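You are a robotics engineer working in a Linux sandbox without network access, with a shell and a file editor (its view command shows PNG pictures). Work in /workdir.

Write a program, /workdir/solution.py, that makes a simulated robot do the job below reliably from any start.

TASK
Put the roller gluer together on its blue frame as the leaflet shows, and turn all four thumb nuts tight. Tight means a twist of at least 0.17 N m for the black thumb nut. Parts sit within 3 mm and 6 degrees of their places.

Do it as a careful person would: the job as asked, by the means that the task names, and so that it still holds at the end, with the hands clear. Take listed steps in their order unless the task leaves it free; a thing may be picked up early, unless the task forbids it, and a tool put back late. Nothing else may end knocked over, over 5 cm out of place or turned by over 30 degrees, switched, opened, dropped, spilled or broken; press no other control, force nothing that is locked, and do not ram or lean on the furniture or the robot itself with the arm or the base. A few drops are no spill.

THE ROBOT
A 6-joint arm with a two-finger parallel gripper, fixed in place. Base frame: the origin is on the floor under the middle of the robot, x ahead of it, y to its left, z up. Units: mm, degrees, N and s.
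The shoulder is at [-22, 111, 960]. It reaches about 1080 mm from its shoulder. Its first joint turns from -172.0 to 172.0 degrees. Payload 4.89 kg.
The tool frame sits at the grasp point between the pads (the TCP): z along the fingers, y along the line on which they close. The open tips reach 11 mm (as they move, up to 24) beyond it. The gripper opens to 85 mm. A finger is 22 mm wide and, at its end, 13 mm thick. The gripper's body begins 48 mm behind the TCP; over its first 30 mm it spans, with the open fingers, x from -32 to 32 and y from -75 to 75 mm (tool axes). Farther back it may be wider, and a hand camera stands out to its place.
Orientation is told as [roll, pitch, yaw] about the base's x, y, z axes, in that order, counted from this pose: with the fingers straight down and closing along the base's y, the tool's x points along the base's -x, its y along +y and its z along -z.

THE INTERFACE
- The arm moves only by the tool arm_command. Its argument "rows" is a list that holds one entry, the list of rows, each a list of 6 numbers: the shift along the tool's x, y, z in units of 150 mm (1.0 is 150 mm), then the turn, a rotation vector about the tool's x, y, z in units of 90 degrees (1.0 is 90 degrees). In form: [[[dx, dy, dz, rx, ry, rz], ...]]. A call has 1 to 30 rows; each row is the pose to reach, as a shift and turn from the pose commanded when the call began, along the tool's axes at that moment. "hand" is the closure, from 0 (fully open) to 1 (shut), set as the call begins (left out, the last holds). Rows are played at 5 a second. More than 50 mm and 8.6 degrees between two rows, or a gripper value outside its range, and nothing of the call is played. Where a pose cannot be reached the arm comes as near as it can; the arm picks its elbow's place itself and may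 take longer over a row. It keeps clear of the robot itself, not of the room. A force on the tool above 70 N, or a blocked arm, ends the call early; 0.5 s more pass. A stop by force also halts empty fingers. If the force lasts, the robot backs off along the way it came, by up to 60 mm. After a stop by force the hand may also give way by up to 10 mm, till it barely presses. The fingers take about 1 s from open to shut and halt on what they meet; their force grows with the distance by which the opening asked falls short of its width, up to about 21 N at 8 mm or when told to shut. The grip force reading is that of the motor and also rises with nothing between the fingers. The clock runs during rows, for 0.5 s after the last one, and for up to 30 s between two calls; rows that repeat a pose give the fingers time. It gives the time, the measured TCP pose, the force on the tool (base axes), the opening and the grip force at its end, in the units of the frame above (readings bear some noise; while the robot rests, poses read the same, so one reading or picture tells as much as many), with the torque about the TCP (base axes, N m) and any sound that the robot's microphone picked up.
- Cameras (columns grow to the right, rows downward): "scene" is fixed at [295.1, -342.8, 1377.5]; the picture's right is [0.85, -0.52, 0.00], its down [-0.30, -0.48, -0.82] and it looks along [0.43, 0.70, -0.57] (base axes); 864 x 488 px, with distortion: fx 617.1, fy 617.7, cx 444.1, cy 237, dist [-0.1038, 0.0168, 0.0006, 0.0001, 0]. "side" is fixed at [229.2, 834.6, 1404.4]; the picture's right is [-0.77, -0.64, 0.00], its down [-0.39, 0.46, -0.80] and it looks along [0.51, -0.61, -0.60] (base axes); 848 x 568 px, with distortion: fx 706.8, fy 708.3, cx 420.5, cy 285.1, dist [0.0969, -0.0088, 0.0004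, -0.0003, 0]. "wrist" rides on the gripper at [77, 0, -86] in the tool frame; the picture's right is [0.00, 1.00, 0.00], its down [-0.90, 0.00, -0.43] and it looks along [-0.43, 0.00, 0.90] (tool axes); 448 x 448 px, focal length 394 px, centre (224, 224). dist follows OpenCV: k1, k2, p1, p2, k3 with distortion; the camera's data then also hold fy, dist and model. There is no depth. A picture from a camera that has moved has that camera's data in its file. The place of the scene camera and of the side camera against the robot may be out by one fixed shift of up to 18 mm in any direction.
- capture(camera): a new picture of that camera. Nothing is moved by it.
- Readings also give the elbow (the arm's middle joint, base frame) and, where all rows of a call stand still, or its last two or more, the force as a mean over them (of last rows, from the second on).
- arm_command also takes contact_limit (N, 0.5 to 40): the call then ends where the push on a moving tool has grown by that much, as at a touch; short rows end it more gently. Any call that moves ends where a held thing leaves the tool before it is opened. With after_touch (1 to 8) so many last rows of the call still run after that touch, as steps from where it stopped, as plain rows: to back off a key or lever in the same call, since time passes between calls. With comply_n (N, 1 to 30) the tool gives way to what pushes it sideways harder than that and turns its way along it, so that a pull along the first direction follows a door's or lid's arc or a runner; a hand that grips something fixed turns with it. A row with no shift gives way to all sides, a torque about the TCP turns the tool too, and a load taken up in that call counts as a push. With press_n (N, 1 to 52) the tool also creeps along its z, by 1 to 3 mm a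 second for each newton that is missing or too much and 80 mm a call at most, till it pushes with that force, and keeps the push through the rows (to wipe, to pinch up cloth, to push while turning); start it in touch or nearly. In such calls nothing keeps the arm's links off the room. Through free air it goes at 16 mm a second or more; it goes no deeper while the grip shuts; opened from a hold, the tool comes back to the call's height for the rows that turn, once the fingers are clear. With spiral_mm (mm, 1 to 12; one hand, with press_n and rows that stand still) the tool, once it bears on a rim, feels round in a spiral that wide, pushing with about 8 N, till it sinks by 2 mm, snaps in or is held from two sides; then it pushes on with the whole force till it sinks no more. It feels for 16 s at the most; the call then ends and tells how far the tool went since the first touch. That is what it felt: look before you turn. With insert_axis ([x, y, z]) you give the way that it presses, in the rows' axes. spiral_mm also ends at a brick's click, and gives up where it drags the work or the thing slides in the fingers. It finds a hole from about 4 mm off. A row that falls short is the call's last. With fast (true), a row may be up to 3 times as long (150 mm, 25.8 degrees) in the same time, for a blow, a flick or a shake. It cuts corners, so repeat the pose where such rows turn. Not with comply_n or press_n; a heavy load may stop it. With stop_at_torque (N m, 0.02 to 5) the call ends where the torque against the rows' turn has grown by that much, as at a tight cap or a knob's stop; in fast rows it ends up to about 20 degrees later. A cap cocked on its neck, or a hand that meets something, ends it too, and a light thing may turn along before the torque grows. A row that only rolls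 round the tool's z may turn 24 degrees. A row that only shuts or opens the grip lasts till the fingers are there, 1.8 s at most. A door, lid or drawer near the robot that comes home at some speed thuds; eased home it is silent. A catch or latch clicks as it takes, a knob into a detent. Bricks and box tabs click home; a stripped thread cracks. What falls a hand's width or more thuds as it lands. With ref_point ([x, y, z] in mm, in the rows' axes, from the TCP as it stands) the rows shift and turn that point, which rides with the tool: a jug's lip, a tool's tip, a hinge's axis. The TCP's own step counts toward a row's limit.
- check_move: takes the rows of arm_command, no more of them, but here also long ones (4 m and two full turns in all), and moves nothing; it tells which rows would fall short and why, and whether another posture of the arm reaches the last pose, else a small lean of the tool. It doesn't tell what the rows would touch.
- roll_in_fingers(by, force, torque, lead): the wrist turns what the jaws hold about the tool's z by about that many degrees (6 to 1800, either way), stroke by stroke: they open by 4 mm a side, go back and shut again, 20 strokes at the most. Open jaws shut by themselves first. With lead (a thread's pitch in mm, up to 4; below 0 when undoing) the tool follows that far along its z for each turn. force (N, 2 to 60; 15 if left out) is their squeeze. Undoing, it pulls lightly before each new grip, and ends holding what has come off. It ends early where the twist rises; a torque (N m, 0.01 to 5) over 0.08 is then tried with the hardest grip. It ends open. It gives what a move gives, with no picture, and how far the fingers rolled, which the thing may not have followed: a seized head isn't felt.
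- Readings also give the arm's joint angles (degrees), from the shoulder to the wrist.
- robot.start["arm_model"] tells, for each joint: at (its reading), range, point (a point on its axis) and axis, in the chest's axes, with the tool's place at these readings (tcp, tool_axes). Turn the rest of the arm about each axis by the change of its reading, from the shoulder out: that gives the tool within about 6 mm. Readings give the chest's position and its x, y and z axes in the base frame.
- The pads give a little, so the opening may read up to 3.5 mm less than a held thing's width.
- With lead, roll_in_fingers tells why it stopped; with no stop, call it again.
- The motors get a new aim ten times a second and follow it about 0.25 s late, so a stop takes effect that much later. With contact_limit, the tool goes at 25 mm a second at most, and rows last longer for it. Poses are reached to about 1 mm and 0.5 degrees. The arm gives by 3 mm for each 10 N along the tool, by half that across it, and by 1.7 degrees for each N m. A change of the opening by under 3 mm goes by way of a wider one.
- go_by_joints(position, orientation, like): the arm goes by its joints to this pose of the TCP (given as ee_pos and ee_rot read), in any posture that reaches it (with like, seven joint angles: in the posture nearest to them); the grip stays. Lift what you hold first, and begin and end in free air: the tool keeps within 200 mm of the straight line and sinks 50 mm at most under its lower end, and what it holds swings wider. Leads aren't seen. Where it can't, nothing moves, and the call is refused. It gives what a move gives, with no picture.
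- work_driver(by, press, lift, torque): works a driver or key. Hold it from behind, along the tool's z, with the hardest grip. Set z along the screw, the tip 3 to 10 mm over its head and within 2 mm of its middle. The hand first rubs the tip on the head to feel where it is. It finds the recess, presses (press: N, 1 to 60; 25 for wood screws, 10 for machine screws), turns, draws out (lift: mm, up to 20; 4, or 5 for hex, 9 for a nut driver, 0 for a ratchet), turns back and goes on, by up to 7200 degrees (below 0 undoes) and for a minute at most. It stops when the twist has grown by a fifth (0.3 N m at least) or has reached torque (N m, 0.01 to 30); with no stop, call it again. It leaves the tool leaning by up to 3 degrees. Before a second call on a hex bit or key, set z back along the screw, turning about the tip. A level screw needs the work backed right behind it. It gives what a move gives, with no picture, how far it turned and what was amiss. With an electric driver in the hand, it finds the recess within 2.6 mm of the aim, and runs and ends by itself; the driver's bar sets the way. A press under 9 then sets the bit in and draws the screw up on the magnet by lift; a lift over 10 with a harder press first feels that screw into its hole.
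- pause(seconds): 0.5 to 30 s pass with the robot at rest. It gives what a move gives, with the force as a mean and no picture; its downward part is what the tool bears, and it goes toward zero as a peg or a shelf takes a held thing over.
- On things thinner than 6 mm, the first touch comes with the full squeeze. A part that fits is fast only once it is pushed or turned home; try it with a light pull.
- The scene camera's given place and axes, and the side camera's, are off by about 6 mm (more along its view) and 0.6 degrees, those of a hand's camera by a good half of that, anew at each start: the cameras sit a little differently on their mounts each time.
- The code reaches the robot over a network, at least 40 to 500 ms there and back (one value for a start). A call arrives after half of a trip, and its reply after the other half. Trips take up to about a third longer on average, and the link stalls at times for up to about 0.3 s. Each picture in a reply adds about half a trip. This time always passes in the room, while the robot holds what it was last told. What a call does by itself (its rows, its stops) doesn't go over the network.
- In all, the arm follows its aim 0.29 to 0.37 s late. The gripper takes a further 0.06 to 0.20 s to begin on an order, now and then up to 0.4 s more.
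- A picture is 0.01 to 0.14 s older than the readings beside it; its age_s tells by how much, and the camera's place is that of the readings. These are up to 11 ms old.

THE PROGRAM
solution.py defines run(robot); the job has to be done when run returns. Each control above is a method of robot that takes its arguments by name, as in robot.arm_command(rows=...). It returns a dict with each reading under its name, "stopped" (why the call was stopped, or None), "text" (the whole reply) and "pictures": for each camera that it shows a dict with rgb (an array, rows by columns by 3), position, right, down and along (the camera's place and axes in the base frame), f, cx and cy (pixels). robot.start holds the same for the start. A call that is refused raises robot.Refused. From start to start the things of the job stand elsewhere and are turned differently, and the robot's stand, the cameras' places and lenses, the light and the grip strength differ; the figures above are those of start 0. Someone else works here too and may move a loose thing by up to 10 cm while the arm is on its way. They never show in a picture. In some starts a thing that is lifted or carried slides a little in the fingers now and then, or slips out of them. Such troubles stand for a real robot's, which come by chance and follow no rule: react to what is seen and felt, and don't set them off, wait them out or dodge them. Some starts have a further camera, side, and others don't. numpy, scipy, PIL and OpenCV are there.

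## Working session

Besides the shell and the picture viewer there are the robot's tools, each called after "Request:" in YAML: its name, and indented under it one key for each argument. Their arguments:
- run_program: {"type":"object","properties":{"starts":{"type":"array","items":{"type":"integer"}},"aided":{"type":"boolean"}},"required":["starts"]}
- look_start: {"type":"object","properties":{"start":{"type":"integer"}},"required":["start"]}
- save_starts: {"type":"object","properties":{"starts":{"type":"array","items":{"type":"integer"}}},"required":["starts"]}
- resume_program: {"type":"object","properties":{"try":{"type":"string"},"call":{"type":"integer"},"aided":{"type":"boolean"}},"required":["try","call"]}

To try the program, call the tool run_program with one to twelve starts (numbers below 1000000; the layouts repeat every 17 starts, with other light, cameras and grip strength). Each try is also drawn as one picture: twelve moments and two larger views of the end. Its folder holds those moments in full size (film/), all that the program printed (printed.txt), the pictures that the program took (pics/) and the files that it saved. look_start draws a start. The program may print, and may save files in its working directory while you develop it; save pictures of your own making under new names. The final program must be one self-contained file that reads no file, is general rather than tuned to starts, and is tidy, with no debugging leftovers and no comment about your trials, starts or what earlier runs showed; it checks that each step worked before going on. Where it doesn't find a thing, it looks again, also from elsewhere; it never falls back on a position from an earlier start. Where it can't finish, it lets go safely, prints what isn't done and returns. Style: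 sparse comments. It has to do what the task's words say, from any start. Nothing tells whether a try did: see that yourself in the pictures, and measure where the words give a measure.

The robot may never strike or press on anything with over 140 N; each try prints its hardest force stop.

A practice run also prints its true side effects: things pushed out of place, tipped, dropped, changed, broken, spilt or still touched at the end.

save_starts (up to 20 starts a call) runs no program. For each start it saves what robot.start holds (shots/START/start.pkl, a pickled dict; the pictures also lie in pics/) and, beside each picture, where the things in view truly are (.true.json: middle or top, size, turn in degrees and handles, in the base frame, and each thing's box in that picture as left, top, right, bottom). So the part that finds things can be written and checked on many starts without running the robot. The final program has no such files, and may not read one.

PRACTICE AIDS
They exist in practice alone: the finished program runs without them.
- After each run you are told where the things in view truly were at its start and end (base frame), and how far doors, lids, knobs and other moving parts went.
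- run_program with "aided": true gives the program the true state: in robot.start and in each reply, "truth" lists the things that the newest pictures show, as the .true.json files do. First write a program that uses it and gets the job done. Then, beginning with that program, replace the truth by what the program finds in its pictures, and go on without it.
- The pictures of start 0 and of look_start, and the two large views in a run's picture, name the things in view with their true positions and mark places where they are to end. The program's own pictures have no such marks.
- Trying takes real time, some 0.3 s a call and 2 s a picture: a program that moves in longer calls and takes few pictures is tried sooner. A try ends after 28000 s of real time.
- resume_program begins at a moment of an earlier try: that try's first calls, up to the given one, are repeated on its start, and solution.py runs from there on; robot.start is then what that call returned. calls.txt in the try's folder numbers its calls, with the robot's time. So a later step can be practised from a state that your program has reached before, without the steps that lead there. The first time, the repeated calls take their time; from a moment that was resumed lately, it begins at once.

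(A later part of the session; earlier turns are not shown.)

```bash
cd /workdir; md5sum solution.py final_041.py; wc -l solution.py; cat t81.py; cat src/g_job.py
```

```text
3d3934e75aa990a0a2e92b8d74034bcd  solution.py
3d3934e75aa990a0a2e92b8d74034bcd  final_041.py
1959 solution.py
import json,glob,sys,pickle
from PIL import Image
import ld
from final_041 import *
np.set_printoptions(suppress=True,precision=2,linewidth=200)
R='runs/041_start7012/pics/'
def pic(n,c='wrist'):
    d=json.load(open(f'{R}{n:03d}_{c}.json')); d['rgb']=np.array(Image.open(f'{R}{n:03d}_{c}.png').convert('RGB')); return d
if __name__=='__main__':
    print(pic(283).keys())


# ---------------------------------------------------------------- the job

# Where the camera is aimed round the frame, and the hand's roll and lean in each round of a search.
SURVEY = ((200, -30), (200, 170), (0, 190), (-210, 190), (-210, -30))
SLANTS = ((0, -18), (90, -18), (-90, -18), (90, 0), (-90, 0))


class Unfinished(Exception):
    pass


class Upset(Exception):
    """A move ended early, or what was held is gone."""


def seated(step, T, within):
    shift, swing = min((gap(T, place) for place in step.goal @ equals(step.kind)), key=lambda g: g[1])
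    if step.kind.spin is not None:
        swing = min(angle(T[:3, :3] @ step.kind.spin, S[:3, :3] @ step.kind.spin) for S in equals(step.kind))
    return shift < within and swing < 5.5


class Job:
    def __init__(self, robot):
        self.robot, self.arm, self.bench = robot, Arm(robot), Bench()
        self.held, self.hold, self.grip_width, self.done, self.puzzles = None, None, 0, [], 0

    # -- moving and looking

    def space(self, *without):
        return Space(self.arm, self.bench, self.bench.others(self.held, *without), lenient=bool(self.held))

    def site(self, *added):
        return Space(self.arm, self.bench, self.bench.others(*self.bench.loose()) + list(added))

    def check(self, went_through=True):
        if not went_through or self.held and self.arm.width < self.grip_width - 2.5:
            raise Upset

    def travel(self, T, opening=None):
        """Goes to T over whatever stands between, resting before the descent so as not to cut that corner."""
        arm, near = self.arm, self.arm.within_reach(raised(T, 14))
        points = [hand_shape(round(width)).skin for width in {arm.width, opening or arm.width}]
        points += [apply(self.hold, self.held.shape.skin)] if self.held else []
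        up, across, down = self.space().route(arm.tool, near, np.vstack(points))
        if gap(arm.tool, up[-1])[0] > 3:
            self.check(arm.play(arm.rows(up, 20)))
        hand = {} if opening is None else {"hand": closure(opening)}
        rows = arm.rows(across, 30 if self.held else 42) + across[-1:] * min(len(down) - 1, 2)
        self.check(arm.play(rows + down[2:-1:3] + [near] + arm.line(near, T, 3) + [T], **hand))

    def look(self):
        view = self.arm.look()
        if not self.held:
            self.bench.chart(view)
        return view

    def viewpoint(self, target, distance, roll=0, lean=-18):
        """A pose from which the hand's camera looks at the target, leaning outward as far as the reach asks."""
        arm, target = self.arm, np.array(target, float)
        side = cross(unit((target - arm.shoulder) * (1, 1, 0)), Z)
        for outward in range(0, 64, 4):
            T = arm.rolled(raised(pose(target), 200)[:3, 3], -Z, roll) @ pose(R=turn(Y, -lean))
            T = pose(target, turn(side, outward) @ T[:3, :3])
            camera = T @ arm.mount
            T = shifted(T, target - distance * camera[:3, 2] - camera[:3, 3])
            if arm.reaches(T, 12):
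                break
        return arm.within_reach(T)

    def glance(self, *aim):
        """A view from high up, for as long as the bench is not known."""
        arm = self.arm
        if not arm.move(self.viewpoint(*aim), 40, rest=2):
            arm.move(arm.within_reach(raised(arm.tool, 30)), 10, rest=2)
        return arm.look()

    def view_of(self, target, distance, roll=0, lean=-18):
        T, space = self.viewpoint(target, distance, roll, lean), self.space()
        overlap = max(space.overlap(space.easy, T, hand_shape(85).skin), space.arm_overlap(T))
        self.travel(raised(T, max(overlap + 15, 0)), 85)
        return self.look()

    def second_view(self, thing, first):
        """A view of the thing from a side that tells its depth in the first."""
        p, points, others = thing.T[:3, 3], apply(thing.T, thing.shape.skin[::5]), self.bench.others(thing)

        def merit(option):
            T = self.viewpoint(p, 230, *option)
            parallax = angle((T @ self.arm.mount)[:3, 3] - p, first.eye - p)
            return self.arm.would_show(T, points, others) + min(parallax, 22) / 40 - gap(T, self.arm.tool)[1] / 1000

        return self.view_of(p, 230, *max(itertools.product((0, 90, -90, 160), (-20, 5)), key=merit))

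    # -- finding the frame and the parts

    def frame_guesses(self, view):
        found = []
        for _, p in sorted(blobs(view, "blue", 75, 30), key=lambda blob: -blob[0])[:4]:
            if 300 < norm((p - self.arm.shoulder)[:2]) < 1000:
                poses = [flat(p[0], p[1], 0, yaw) @ flat(0, 25, 0) for yaw in range(0, 360, 15)]
                fits = [search(FRAME, T, [view], leeway(6, (0, 0, 4))) for _, T in scan(FRAME, view, poses, 24)[:5]]
                found.append(max(fits, key=lambda fit: fit[1])[::-1])
        return sorted(found, key=lambda guess: -guess[0])

    def find_frame(self):
        arm, pictures = self.arm, self.robot.start["pictures"]
        guesses = [guess for camera in ("scene", "side") if camera in pictures
                   for guess in self.frame_guesses(View(pictures[camera], arm.origin))]
        guesses.sort(key=lambda guess: -guess[0])
        places = [apply(T, (0, -30, 30)) for score, T in guesses[:3] if score > 0.4]
        places += [arm.shoulder * (1, 1, 0) + turn(Z, a) @ (650, 0, 30) for a in (0, 25, -25, 50, -50, 75, -75)]
        for place in places:
            view = self.glance(place, 360, 0, -15)
            for score, F in self.frame_guesses(view)[:1]:
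                if score > 0.5 and (views := self.measure_frame(F, view)):
                    return views
        raise Unfinished("the blue frame was not found")

    def measure_frame(self, F, first):
        """Looks at the frame from all sides, corrects the camera's mount, and takes up the frame's axes."""
        arm, views = self.arm, [first]
        for roll, lean, distance in ((0, 5, 250), (95, 10, 270), (160, -15, 300), (-95, 10, 270)):
            views.append(self.glance(apply(F, (0, -25, 55)), distance, roll, lean))
        for _ in range(3):
            F, support = calibrate(arm.mount, calibrate_roughly(arm.mount, F, views), views, (8, 6, 4, 3, 2, 2, 2))
            if support > 0.8:
                break
        if support < 0.68:
            arm.mount[:] = GIVEN_MOUNT
            return None
        views += [self.glance(apply(F, (x, y, 0)), 370) for x, y in SURVEY]
        F = calibrate(arm.mount, F, views, (4, 3, 2, 2, 1.5, 1.5))[0]
        arm.rebase(F)
        for view in views:
            view.tool = inv(F) @ view.tool
        return views

    def survey(self):
        bench, views = self.bench, self.find_frame()
        bench.find_cradle(views)
        for _ in range(2):
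            bench.stock(views, views)
        for view in views:
            bench.chart(view)
        for x, y in ((0, -40), *SURVEY):
            if bench.missing():
                with contextlib.suppress(Upset):
                    views.append(self.view_of((x, y, 0), 340, 90))
                    bench.stock(views, views[-1:])
        bench.foreign, bench.overlooked = bench.unknown() > 0, bench.missing()

    def review(self, view, *known):
        """Fits anew the loose parts that have been nudged, and forgets those that are gone."""
        bench = self.bench
        bench.follow_cradle(view)
        for thing in [thing for thing in bench.loose() if thing not in (self.held, *known)]:
            others = bench.others(thing)
            stencil = Stencil(view, thing.shape, thing.T, others)
            if stencil.share < 0.7:
                continue
            if stencil.score(thing.T[None])[0] < 0.3:
                if not bench.follow(thing, [view]):
                    bench.lose(thing)
            elif Sighting(thing.kind, thing.T, [view], leeway((1, 1, 0), 1), others, (3, 1.5)).edges < 0.68:
                bench.follow(thing, [view])

    def seek(self, step, everywhere=False):
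        """Looks again where something was amiss, and then all over the bench for what was lost or is needed now."""
        bench, views = self.bench, []
        doubtful = [(*thing.T[:2, 3], 0) for thing in bench.doubtful]
        places = doubtful + [(0, -40, 40)] + [(x, y, 0) for x, y in SURVEY]
        for n, (slant, place) in enumerate(itertools.product(np.roll(SLANTS, -self.puzzles, 0), places)):
            wanted = {thing.kind for thing in bench.doubtful} | (set() if bench.loose(step.kind) else {step.kind})
            if n >= len(places if everywhere else doubtful) and not wanted & {*bench.missing()}:
                break
            views = views[-3:] + [self.view_of(place, 340, *slant)]
            self.review(views[-1])
            known = list(bench.things)
            bench.find_in_place(step, views[-1])
            bench.stock(views, views[-1:], tumbled=True)
            for thing in bench.others(*known):
                bench.confirm(thing, views[-1], self.second_view(thing, views[-1]))
        bench.doubtful = []

    # -- taking and laying down

    def take(self, thing, plan, *purpose):
        """Picks the thing up; returns the plan by which it is held, or None."""
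        arm, bench = self.arm, self.bench
        if (plan.cost > 40 or thing.shunned) and self.draw_out(thing):
            return None
        for _ in range(4):
            above = arm.within_reach(raised(thing.T @ plan.G, 70))
            self.travel(above, plan.opening)
            count, view = len(bench.things), self.look()
            if not bench.follow(thing, [view]):
                # The frame or a glare may hide it from here.
                if bench.follow(thing, [self.second_view(thing, view)]):
                    self.travel(above, plan.opening)
                else:
                    bench.lose(thing)
            self.review(view, thing)
            if len(bench.things) < count:
                return None
            T = thing.T @ plan.G
            if self.space().cost(T, plan.width, plan.opening) == np.inf:
                plan = self.space().pick(thing, *purpose)
                if not plan:
                    return None
            elif max(gap(above, arm.within_reach(raised(T, 70)))) < 3:
                break
        T = thing.T @ plan.G
        arrived = self.close_in(T)
        if arrived:
            arm.grip(0)
        if not arrived or not 0.85 * plan.width - 4 < arm.width < plan.width + 3:
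            thing.shunned.append(T)
            bench.doubtful.append(thing)
            if arrived:
                arm.grip(plan.opening)
            return None
        hold = inv(arm.tool) @ T @ inv(plan.H)
        self.held, self.grip_width, thing.shunned = thing, arm.width, []
        self.hold = shifted(hold, (inv(plan.H) - hold)[1, 3] * Y)
        if (way := self.space().way_out(arm.tool, self.hold, thing, arm.width)).any():
            arm.move(shifted(arm.tool, way), 4, rest=2, contact_limit=8)
        return plan

    def close_in(self, T):
        """Lowers the empty hand to T; False if it touches something or does not get there."""
        arm = self.arm
        rows = arm.rows([arm.within_reach(raised(T, height)) for height in (55, 30)] + [raised(T, 9)], 8)
        for _ in range(3):
            if not arm.play(rows + arm.line(rows[-1] if rows else arm.tool, T, 3) + [T], contact_limit=6):
                return False
            if not 1.6 < gap(arm.tool, T)[0] < 4.5:
                break
            rows = []
        return gap(arm.tool, T)[0] < 2.5

    def release(self, opening):
        thing, self.held = self.held, None
        thing.T = levelled(thing.kind, self.arm.tool @ self.hold)
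        self.arm.grip(opening)
        return thing

    def parking_spots(self, space, R):
        """Poses on the bare bench in which the held part, turned by R, can be let go; the roomiest first."""
        arm, cells, kind, G = self.arm, self.bench.cells, self.held.kind, inv(self.hold)
        room, opening, options = space.room(), min(self.grip_width + 12, 85), []
        far = np.maximum(np.linalg.norm((cells - arm.shoulder)[..., :2], axis=2) - 850, 0)
        merit = np.minimum(room, kind.radius + 35) - 0.3 * far - 0.02 * np.linalg.norm(cells - arm.tool[:3, 3], axis=2)
        drop = max(-apply(kind.resting(R, 0, 0) @ G, hand_shape(round(self.grip_width)).skin)[:, 2].min(), 0)
        for _ in range(30):
            i = np.unravel_index(merit.argmax(), merit.shape)
            for yaw in range(0, 360, 20):
                T = kind.resting(turn(Z, yaw) @ R, *cells[i][:2])
                clear = lookup(room, apply(T, kind.shape.skin), COARSE).min()
                cost = space.cost(raised(T, drop) @ G, self.grip_width, opening) if clear > 0 else np.inf
                if cost < np.inf:
                    options.append((cost - 0.3 * min(clear, 25) - 0.2 * merit[i], T, drop))
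            merit[np.linalg.norm(cells - cells[i], axis=2) < 25] = -1e3
        return sorted(options, key=lambda option: option[0])

    def parking(self):
        """Where to put the held part down so that it can be taken again with ease."""
        kind, site = self.held.kind, self.site()
        goals = [Thing(step.kind.shape, step.goal) for step in STEPS]
        space = Space(self.arm, self.bench, self.bench.others(self.held) + goals, lenient=True)
        step = next(step for step in STEPS if step.kind is kind)
        turns, costs = stances(kind, inv(self.hold), self.grip_width)
        for k in np.unique(costs.round(), return_index=True)[1][:3]:
            options = []
            for cost, T, drop in self.parking_spots(space, turns[k])[:6]:
                again = space.pick(Thing(kind.shape, levelled(kind, T), kind), step, site)
                options.append((cost + (again.cost if again else 1e3), raised(T, drop)))
            if options:
                return min(options, key=lambda option: option[0])[1]
        raise Unfinished(f"no room to lay down the {kind.name}")

    def touch_down(self, depth):
        T = self.parking() @ inv(self.hold)
        self.travel(raised(T, 15))
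        self.arm.move(raised(T, -depth), 2, contact_limit=3)
        self.check()

    def lay_down(self):
        self.touch_down(8)
        thing = self.release(self.grip_width + 12)
        thing.T = rested(thing.kind, raised(thing.T, -apply(thing.T, thing.shape.skin)[:, 2].min()))
        thing.moves += 1

    def set_aside(self, thing, seen=()):
        plan = self.space().pick(thing)
        if not plan:
            self.uncover(thing, seen)
        elif self.take(thing, plan):
            self.lay_down()

    def draw_out(self, thing):
        """Draws a part into the open if the frame keeps the hand from a good grip on it, or if grips keep failing."""
        here, alone = self.site().pick(thing), Space(self.arm, self.bench, []).pick(thing)
        awkward = len(thing.shunned) > 2 or not here or alone and here.cost > alone.cost + 30
        pull = awkward and thing.kind.spin is not X and self.space(thing).drag(thing)
        if pull:
            self.drag(thing, *pull)
        return bool(pull)

    def drag(self, thing, start, stroke):
        arm = self.arm
        self.travel(arm.within_reach(raised(start, 75)), 1)
        self.bench.lose(thing)
        self.check(self.close_in(raised(start, 12)))
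        arm.move(raised(start, -2), 2, contact_limit=2)
        rows = [arm.tool] * 3 + arm.line(arm.tool, shifted(arm.tool, stroke), 2.5)
        arm.play(rows, press_n=3, insert_axis=arm.downward)
        arm.move(raised(arm.tool, 20), 10)

    def uncover(self, thing, seen=()):
        """Draws a part out of its corner, moves away a neighbour that keeps the hand from it, or looks at it anew."""
        if self.draw_out(thing):
            return
        near = [other for other in self.bench.loose() if other not in (thing, *seen) and apart(thing, other) < 60]
        near.sort(key=lambda other: (not self.space(other).pick(thing), apart(thing, other)))
        if near:
            return self.set_aside(near[0], (thing, *seen))
        if self.puzzles == 2:
            raise Unfinished(f"the {thing.kind.name} cannot be gripped")
        self.puzzles += 1
        self.bench.lose(thing)

    def in_the_way(self, step, thing, plan):
        """A loose part that would hinder this step, or be hard to get at after it."""
        site = self.site()
        seat, after = site.seat(step, plan.H, plan.width), self.site(Thing(step.kind.shape, step.goal))
        points = apply(step.goal, step.kind.shape.skin)
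        if seat:
            hand = hand_shape(round(plan.width + RELEASE)).skin
            points = np.vstack([points, apply(raised(seat.place, seat.above) @ plan.H, hand)])
        for other in self.bench.loose():
            near, far = norm((other.T - step.goal)[:2, 3]) < 190, norm(other.T[:2, 3] - self.arm.shoulder[:2]) > 950
            if other is not thing and other.moves < 3 and (near or far and site.pick(other)):
                if (lookup(grown(self.bench.heights([other], False), 4), points) - points[:, 2]).max() > -3:
                    return other
                later = after.pick(other)
                if not later or later.cost > 12 and (now := site.pick(other)) and later.cost > now.cost + 8:
                    return other
        return None

    def fetch(self, step):
        if self.bench.doubtful or not self.bench.loose(step.kind):
            self.seek(step)
        if not self.bench.loose(step.kind):
            raise Unfinished(f"no {step.kind.name} was found")
        for thing in self.bench.loose(step.kind):
            if self.accept(step, thing):
                return None
            if step.kind is NUT and seated(step, shifted(thing.T, -2.5 * Z), 4.5):
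                return self.tighten(step, thing)
        space, site = self.space(), self.site()
        plans = [(plan, thing) for thing in self.bench.loose(step.kind)
                 if not self.bench.pinned(thing) and (plan := space.pick(thing, step, site))]
        if not plans:
            return self.uncover(self.bench.loose(step.kind)[0])
        # Of two alike, the one nearer to the growing machine goes first.
        plan, thing = min(plans, key=lambda option: option[0].cost + 0.12 * norm(option[1].T[:2, 3] - (0, -60)))
        if other := self.in_the_way(step, thing, plan):
            return self.set_aside(other)
        plan = self.take(thing, plan, step, site)
        if plan and not plan.direct:
            self.lay_down()

    # -- putting parts in

    def sight_held(self, view):
        """Measures how the part lies between the fingers, assuming no more slip than the picture calls for."""
        kind, axes = self.held.kind, view.tool[:3, :3]
        T, others = view.tool @ self.hold, self.bench.others(self.held)
        seen = Sighting(kind, T, [view], leeway((2, 0.3, 2), (0.3, 2, 0.3), axes), others)
        if not seen.sound or seen.merit < 1.97:
            spread = leeway((5, 0.3, 5), (0.3, 10, 0.3), axes)
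            rival = Sighting(kind, search(kind.shape, T, [view], spread, others, 4)[0], [view], spread, others)
            seen = max(seen, rival, key=lambda s: s.merit)
        if not seen.plausible:
            return False
        if math.radians(gap(seen.T, T)[1]) * kind.shape.radius < 1.4:
            seen = Sighting(kind, pose(seen.T[:3, 3], T[:3, :3]), [view], leeway((2, 0.5, 2), 0, axes), others)
            still = Sighting(kind, T, [view], leeway((1, 1, 0), 0), others)
            if gap(still.T, T)[0] < 1 and still.edges + still.colour > seen.edges + seen.colour - 0.16:
                seen = still
        self.hold = inv(view.tool) @ seen.T
        return True

    def insert(self, step):
        arm, shift, failures = self.arm, None, 0
        for _ in range(7):
            seat = self.space().seat(step, inv(self.hold), self.grip_width + 1)
            if not seat or failures > 2:
                break
            hover = raised(seat.place, step.entry + HOVER) @ inv(self.hold)
            if shift is not None and max(gap(hover, arm.tool)) < 4:
                place = shifted(seat.place, shift)
                if self.lower(step, place, seat.above):
                    if step.kind.spin is X:
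                        self.centre_roller(place @ inv(self.hold))
                    return self.let_go(step, seat)
                failures += 1
            self.travel(hover)
            view = self.look()
            F = refine(FRAME, np.eye(4), [view], leeway((0.5, 0.5, 0), 0), self.bench.things[1:], (2, 1.5))[0]
            shift = np.clip(F[:3, 3], -1, 1) if self.sight_held(view) else None
        self.lay_down()

    def lower(self, step, place, above):
        """Lowers the part from just over the frame until it is home, feeling for the way in where it catches."""
        arm, T = self.arm, place @ inv(self.hold)
        outward = X if place[0, 3] > 0 else -X

        def height():
            return (arm.tool - T)[2, 3]

        def descend(start, limit, drift=0.0):
            end = shifted(start, ((T - start)[2, 3] + (above or -2.5)) * Z + drift * outward)
            arm.play([start] * 2 + arm.line(start, end, 5), contact_limit=limit)
            self.check()
            return height() < above + 2.2

        # Bearings are kept outward in their guides, clear of the rollers' shoulders.
        drift = 0.7 * (step.kind in (LOWER, MIDDLE, TOP))
        if descend(raised(T, step.entry + HOVER / 2), 5, drift) and step.kind is not NUT:
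            return True
        if step.kind is NUT:
            return self.start_thread(step)
        if height() > step.entry - 2.5:
            arm.feel(5, 2.5)
            self.check()
            if height() > step.entry - 1.5:
                return False
            if descend(arm.tool, 7, drift):
                return True
        line = arm.tool
        for size, way in itertools.product((1.1, 2.0), (outward, -outward, Y, -Y)):
            if descend(shifted(line, size * way + ((arm.tool - line)[2, 3] + 1.5) * Z), 8):
                return True
        return height() < above + 3.2

    def centre_roller(self, T):
        """Sets a roller down anew until it lies midway, where neither of its shoulders is in the bearings' way."""
        arm = self.arm
        for _ in range(4):
            x, _, z = (arm.tool - T)[:3, 3]
            if abs(x) < 0.7 and z < 0.6:
                break
            arm.play([raised(arm.tool, 4), *[raised(T, 4)] * 3, raised(T, 1), raised(T, -2)], contact_limit=5)
            self.check()

    def start_thread(self, step):
        """Turns the held nut onto its stud; True if it then resists a light pull."""
        arm = self.arm
        arm.play([arm.tool] * 2, press_n=4)
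        tool, room = inv(step.goal) @ arm.tool, np.clip(160 - arm.roll(arm.tool), 16, 180)
        arm.play([step.goal @ flat(0, 0, 0, -degrees) @ tool for degrees in np.arange(8, room, 8)], press_n=4)
        self.check()
        before = arm.tool
        arm.move(raised(before, 5), 2.5, contact_limit=6)
        self.check()
        return (arm.tool - before)[2, 3] < 2.5

    def let_go(self, step, seat):
        thing = self.release(self.grip_width + 1 + RELEASE)
        if step.kind is NUT:
            thing.T = raised(seat.place, step.entry)
            self.tighten(step, thing)
        else:
            thing.T = seat.place
            self.inspect(step, thing)

    def tighten(self, step, nut):
        arm = self.arm
        self.travel(arm.rolled(apply(step.goal, (0, 0, (nut.T - step.goal)[2, 3] + 21)), -Z, 0), 36)
        stops = [arm.twist(1200), arm.twist(900)]
        while sum(stops) < 2 and len(stops) < 5:
            stops.append(arm.twist(600))
        nut.T, nut.tight = step.goal, sum(stops) == 2
        self.inspect(step, nut)

    def inspect(self, step, thing):
        """Looks whether the part has stayed in its place, from a second side if need be."""
        arm, others = self.arm, self.bench.others(thing)
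        points, space = apply(thing.T, thing.shape.skin[::5]), self.space()
        options = [arm.within_reach(shifted(arm.tool, 65 * Z + arm.tool[:3, :2] @ aside))
                   for aside in itertools.product((0, -30), (0, 50, -50))]
        options = [raised(T, max(space.overlap(space.easy, T, hand_shape(60).skin) + 12, 0)) for T in options]
        best = min(options, key=lambda T: gap(T, arm.tool)[0] / 400 - arm.would_show(T, points, others))
        self.travel(best, max(arm.width, 60))
        views, expected = [self.look()], thing.T
        if self.bench.follow(thing, views, free=True):
            ray = unit(thing.T[:3, 3] - views[0].eye)
            thing.T = shifted(thing.T, ray * np.clip((step.goal - thing.T)[:3, 3] @ ray, -2, 2))
            if self.accept(step, thing):
                return
        views, thing.T = views + [self.second_view(thing, views[0])], expected
        if self.bench.follow(thing, views, free=True):
            self.accept(step, thing)
        else:
            self.bench.lose(thing)

    def accept(self, step, thing):
        if seated(step, thing.T, 3.0 if thing.tight else 2.2) and (thing.tight or step.kind is not NUT):
            thing.T, thing.fitted = step.goal, True
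            self.done.append(step)
        return thing.fitted

    # -- the whole

    def recover(self):
        """Notes the loss of the held part, and puts it down on bare bench if the fingers have caught it askew."""
        arm, thing = self.arm, self.held
        arm.note(self.robot.pause(seconds=1))
        if thing and arm.width < 0.7:
            thing.T, self.held = arm.tool @ self.hold, None
            self.bench.lose(thing)
        elif thing and abs(arm.width - self.grip_width) > 2.5:
            opening = max(self.grip_width, arm.width) + 12
            self.grip_width, self.hold = arm.width, shifted(self.hold, thing.shape.radius * Z)
            self.touch_down(thing.shape.radius)
            self.bench.lose(self.release(opening))
        arm.move(arm.within_reach(raised(arm.tool, 25)), 8)

    def fit(self, step):
        upset, before, self.puzzles = False, len(self.done), 0
        for _ in range(30):
            try:
                if upset:
                    self.recover()
                elif self.held:
                    self.insert(step)
                else:
                    self.fetch(step)
                upset = False
            except (Upset, self.robot.Refused):
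                upset = True
            if len(self.done) > before:
                return
        raise Unfinished(f"the {step.kind.name} would not go in")

    def work(self):
        bench = self.bench
        for step in STEPS:
            try:
                self.fit(step)
            except Unfinished:
                if self.held:
                    raise
                # What is believed about the loose parts may be wrong, so stock is taken anew.
                bench.things, bench.doubtful, bench.overlooked = bench.others(*bench.loose()), [], KINDS
                self.seek(step, everywhere=True)
                self.fit(step)

    def withdraw(self):
        """Puts down whatever is still held, and takes the hand up and clear."""
        arm, troubles = self.arm, (Unfinished, Upset, self.robot.Refused)
        with contextlib.suppress(*troubles):
            if self.held:
                self.lay_down()
        with contextlib.suppress(*troubles):
            if self.held:
                arm.move(raised(arm.tool, -200), 5, contact_limit=3)
                self.release(self.grip_width + 12)
            arm.move(arm.within_reach(raised(arm.tool, max(260 - arm.tool[2, 3], 0))), 20)


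def run(robot):
    job = Job(robot)
    try:
        job.survey()
        job.work()
        print("The gluer is together, and its four thumb nuts are tight.")
    except Exception as why:
        print(f"Stopped: {str(why) or type(why).__name__}.")
        print("Not fitted:", ", ".join(step.kind.name for step in STEPS[len(job.done):]))
    job.withdraw()
```

```bash
cd /workdir; sed -n 270,300p runs/041_start7012/calls.txt | cut -c1-260; echo ...; sed -n 395,440p runs/041_start7012/calls.txt | cut -c1-260; ls runs/041_start7012; cat runs/041_start7012/printed.txt | head -40
```

```text
270 1037.1 s arm_command
271 1039.7 s arm_command
272 1039.9 s capture
273 1042.2 s arm_command
274 1059.7 s arm_command
275 1061.0 s arm_command
276 1063.7 s arm_command
277 1063.9 s capture
278 1066.3 s arm_command
279 1083.8 s arm_command
280 1085.1 s arm_command
281 1087.8 s arm_command
282 1088.0 s capture
283 1092.5 s arm_command
284 1099.4 s arm_command
285 1100.5 s arm_command
286 1103.4 s arm_command
287 1105.1 s arm_command
288 1106.8 s arm_command
289 1109.2 s arm_command
290 1109.4 s capture
291 1113.9 s arm_command
292 1116.2 s arm_command
293 1117.9 s arm_command
294 1124.8 s arm_command
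295 1125.0 s capture
296 1127.3 s arm_command
297 1144.8 s arm_command
298 1146.1 s arm_command
299 1148.8 s arm_command
300 1148.9 s capture
...
395 1527.4 s arm_command
396 1534.3 s arm_command
397 1535.4 s arm_command
398 1538.4 s arm_command
399 1540.0 s arm_command
400 1541.7 s arm_command
401 1544.2 s arm_command
402 1544.4 s capture
403 1548.8 s arm_command
404 1551.2 s arm_command
405 1553.5 s arm_command
406 1555.2 s pause
407 1557.1 s arm_command
408 1558.3 s arm_command
409 1561.4 s arm_command
410 1561.6 s capture
411 1567.7 s arm_command
412 1567.9 s capture
413 1575.3 s arm_command
414 1575.5 s capture
415 1580.0 s arm_command
416 1582.4 s arm_command
417 1584.0 s arm_command
418 1588.3 s arm_command
419 1588.5 s capture
420 1592.0 s arm_command
421 1593.6 s arm_command
422 1594.9 s arm_command
423 1597.5 s arm_command
424 1597.8 s capture
425 1606.9 s arm_command
426 1607.1 s capture
427 1611.7 s arm_command
428 1613.4 s arm_command
429 1615.0 s arm_command
430 1620.6 s arm_command
431 1620.7 s capture
432 1623.8 s arm_command
433 1625.3 s arm_command
434 1626.7 s arm_command
435 1629.4 s arm_command
436 1629.6 s capture
437 1634.3 s arm_command
438 1634.5 s capture
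439 1639.0 s arm_command
440 1640.7 s arm_command
calls.txt
film
film.png
pics
printed.txt
solution.py
The gluer is together, and its four thumb nuts are tight.
```

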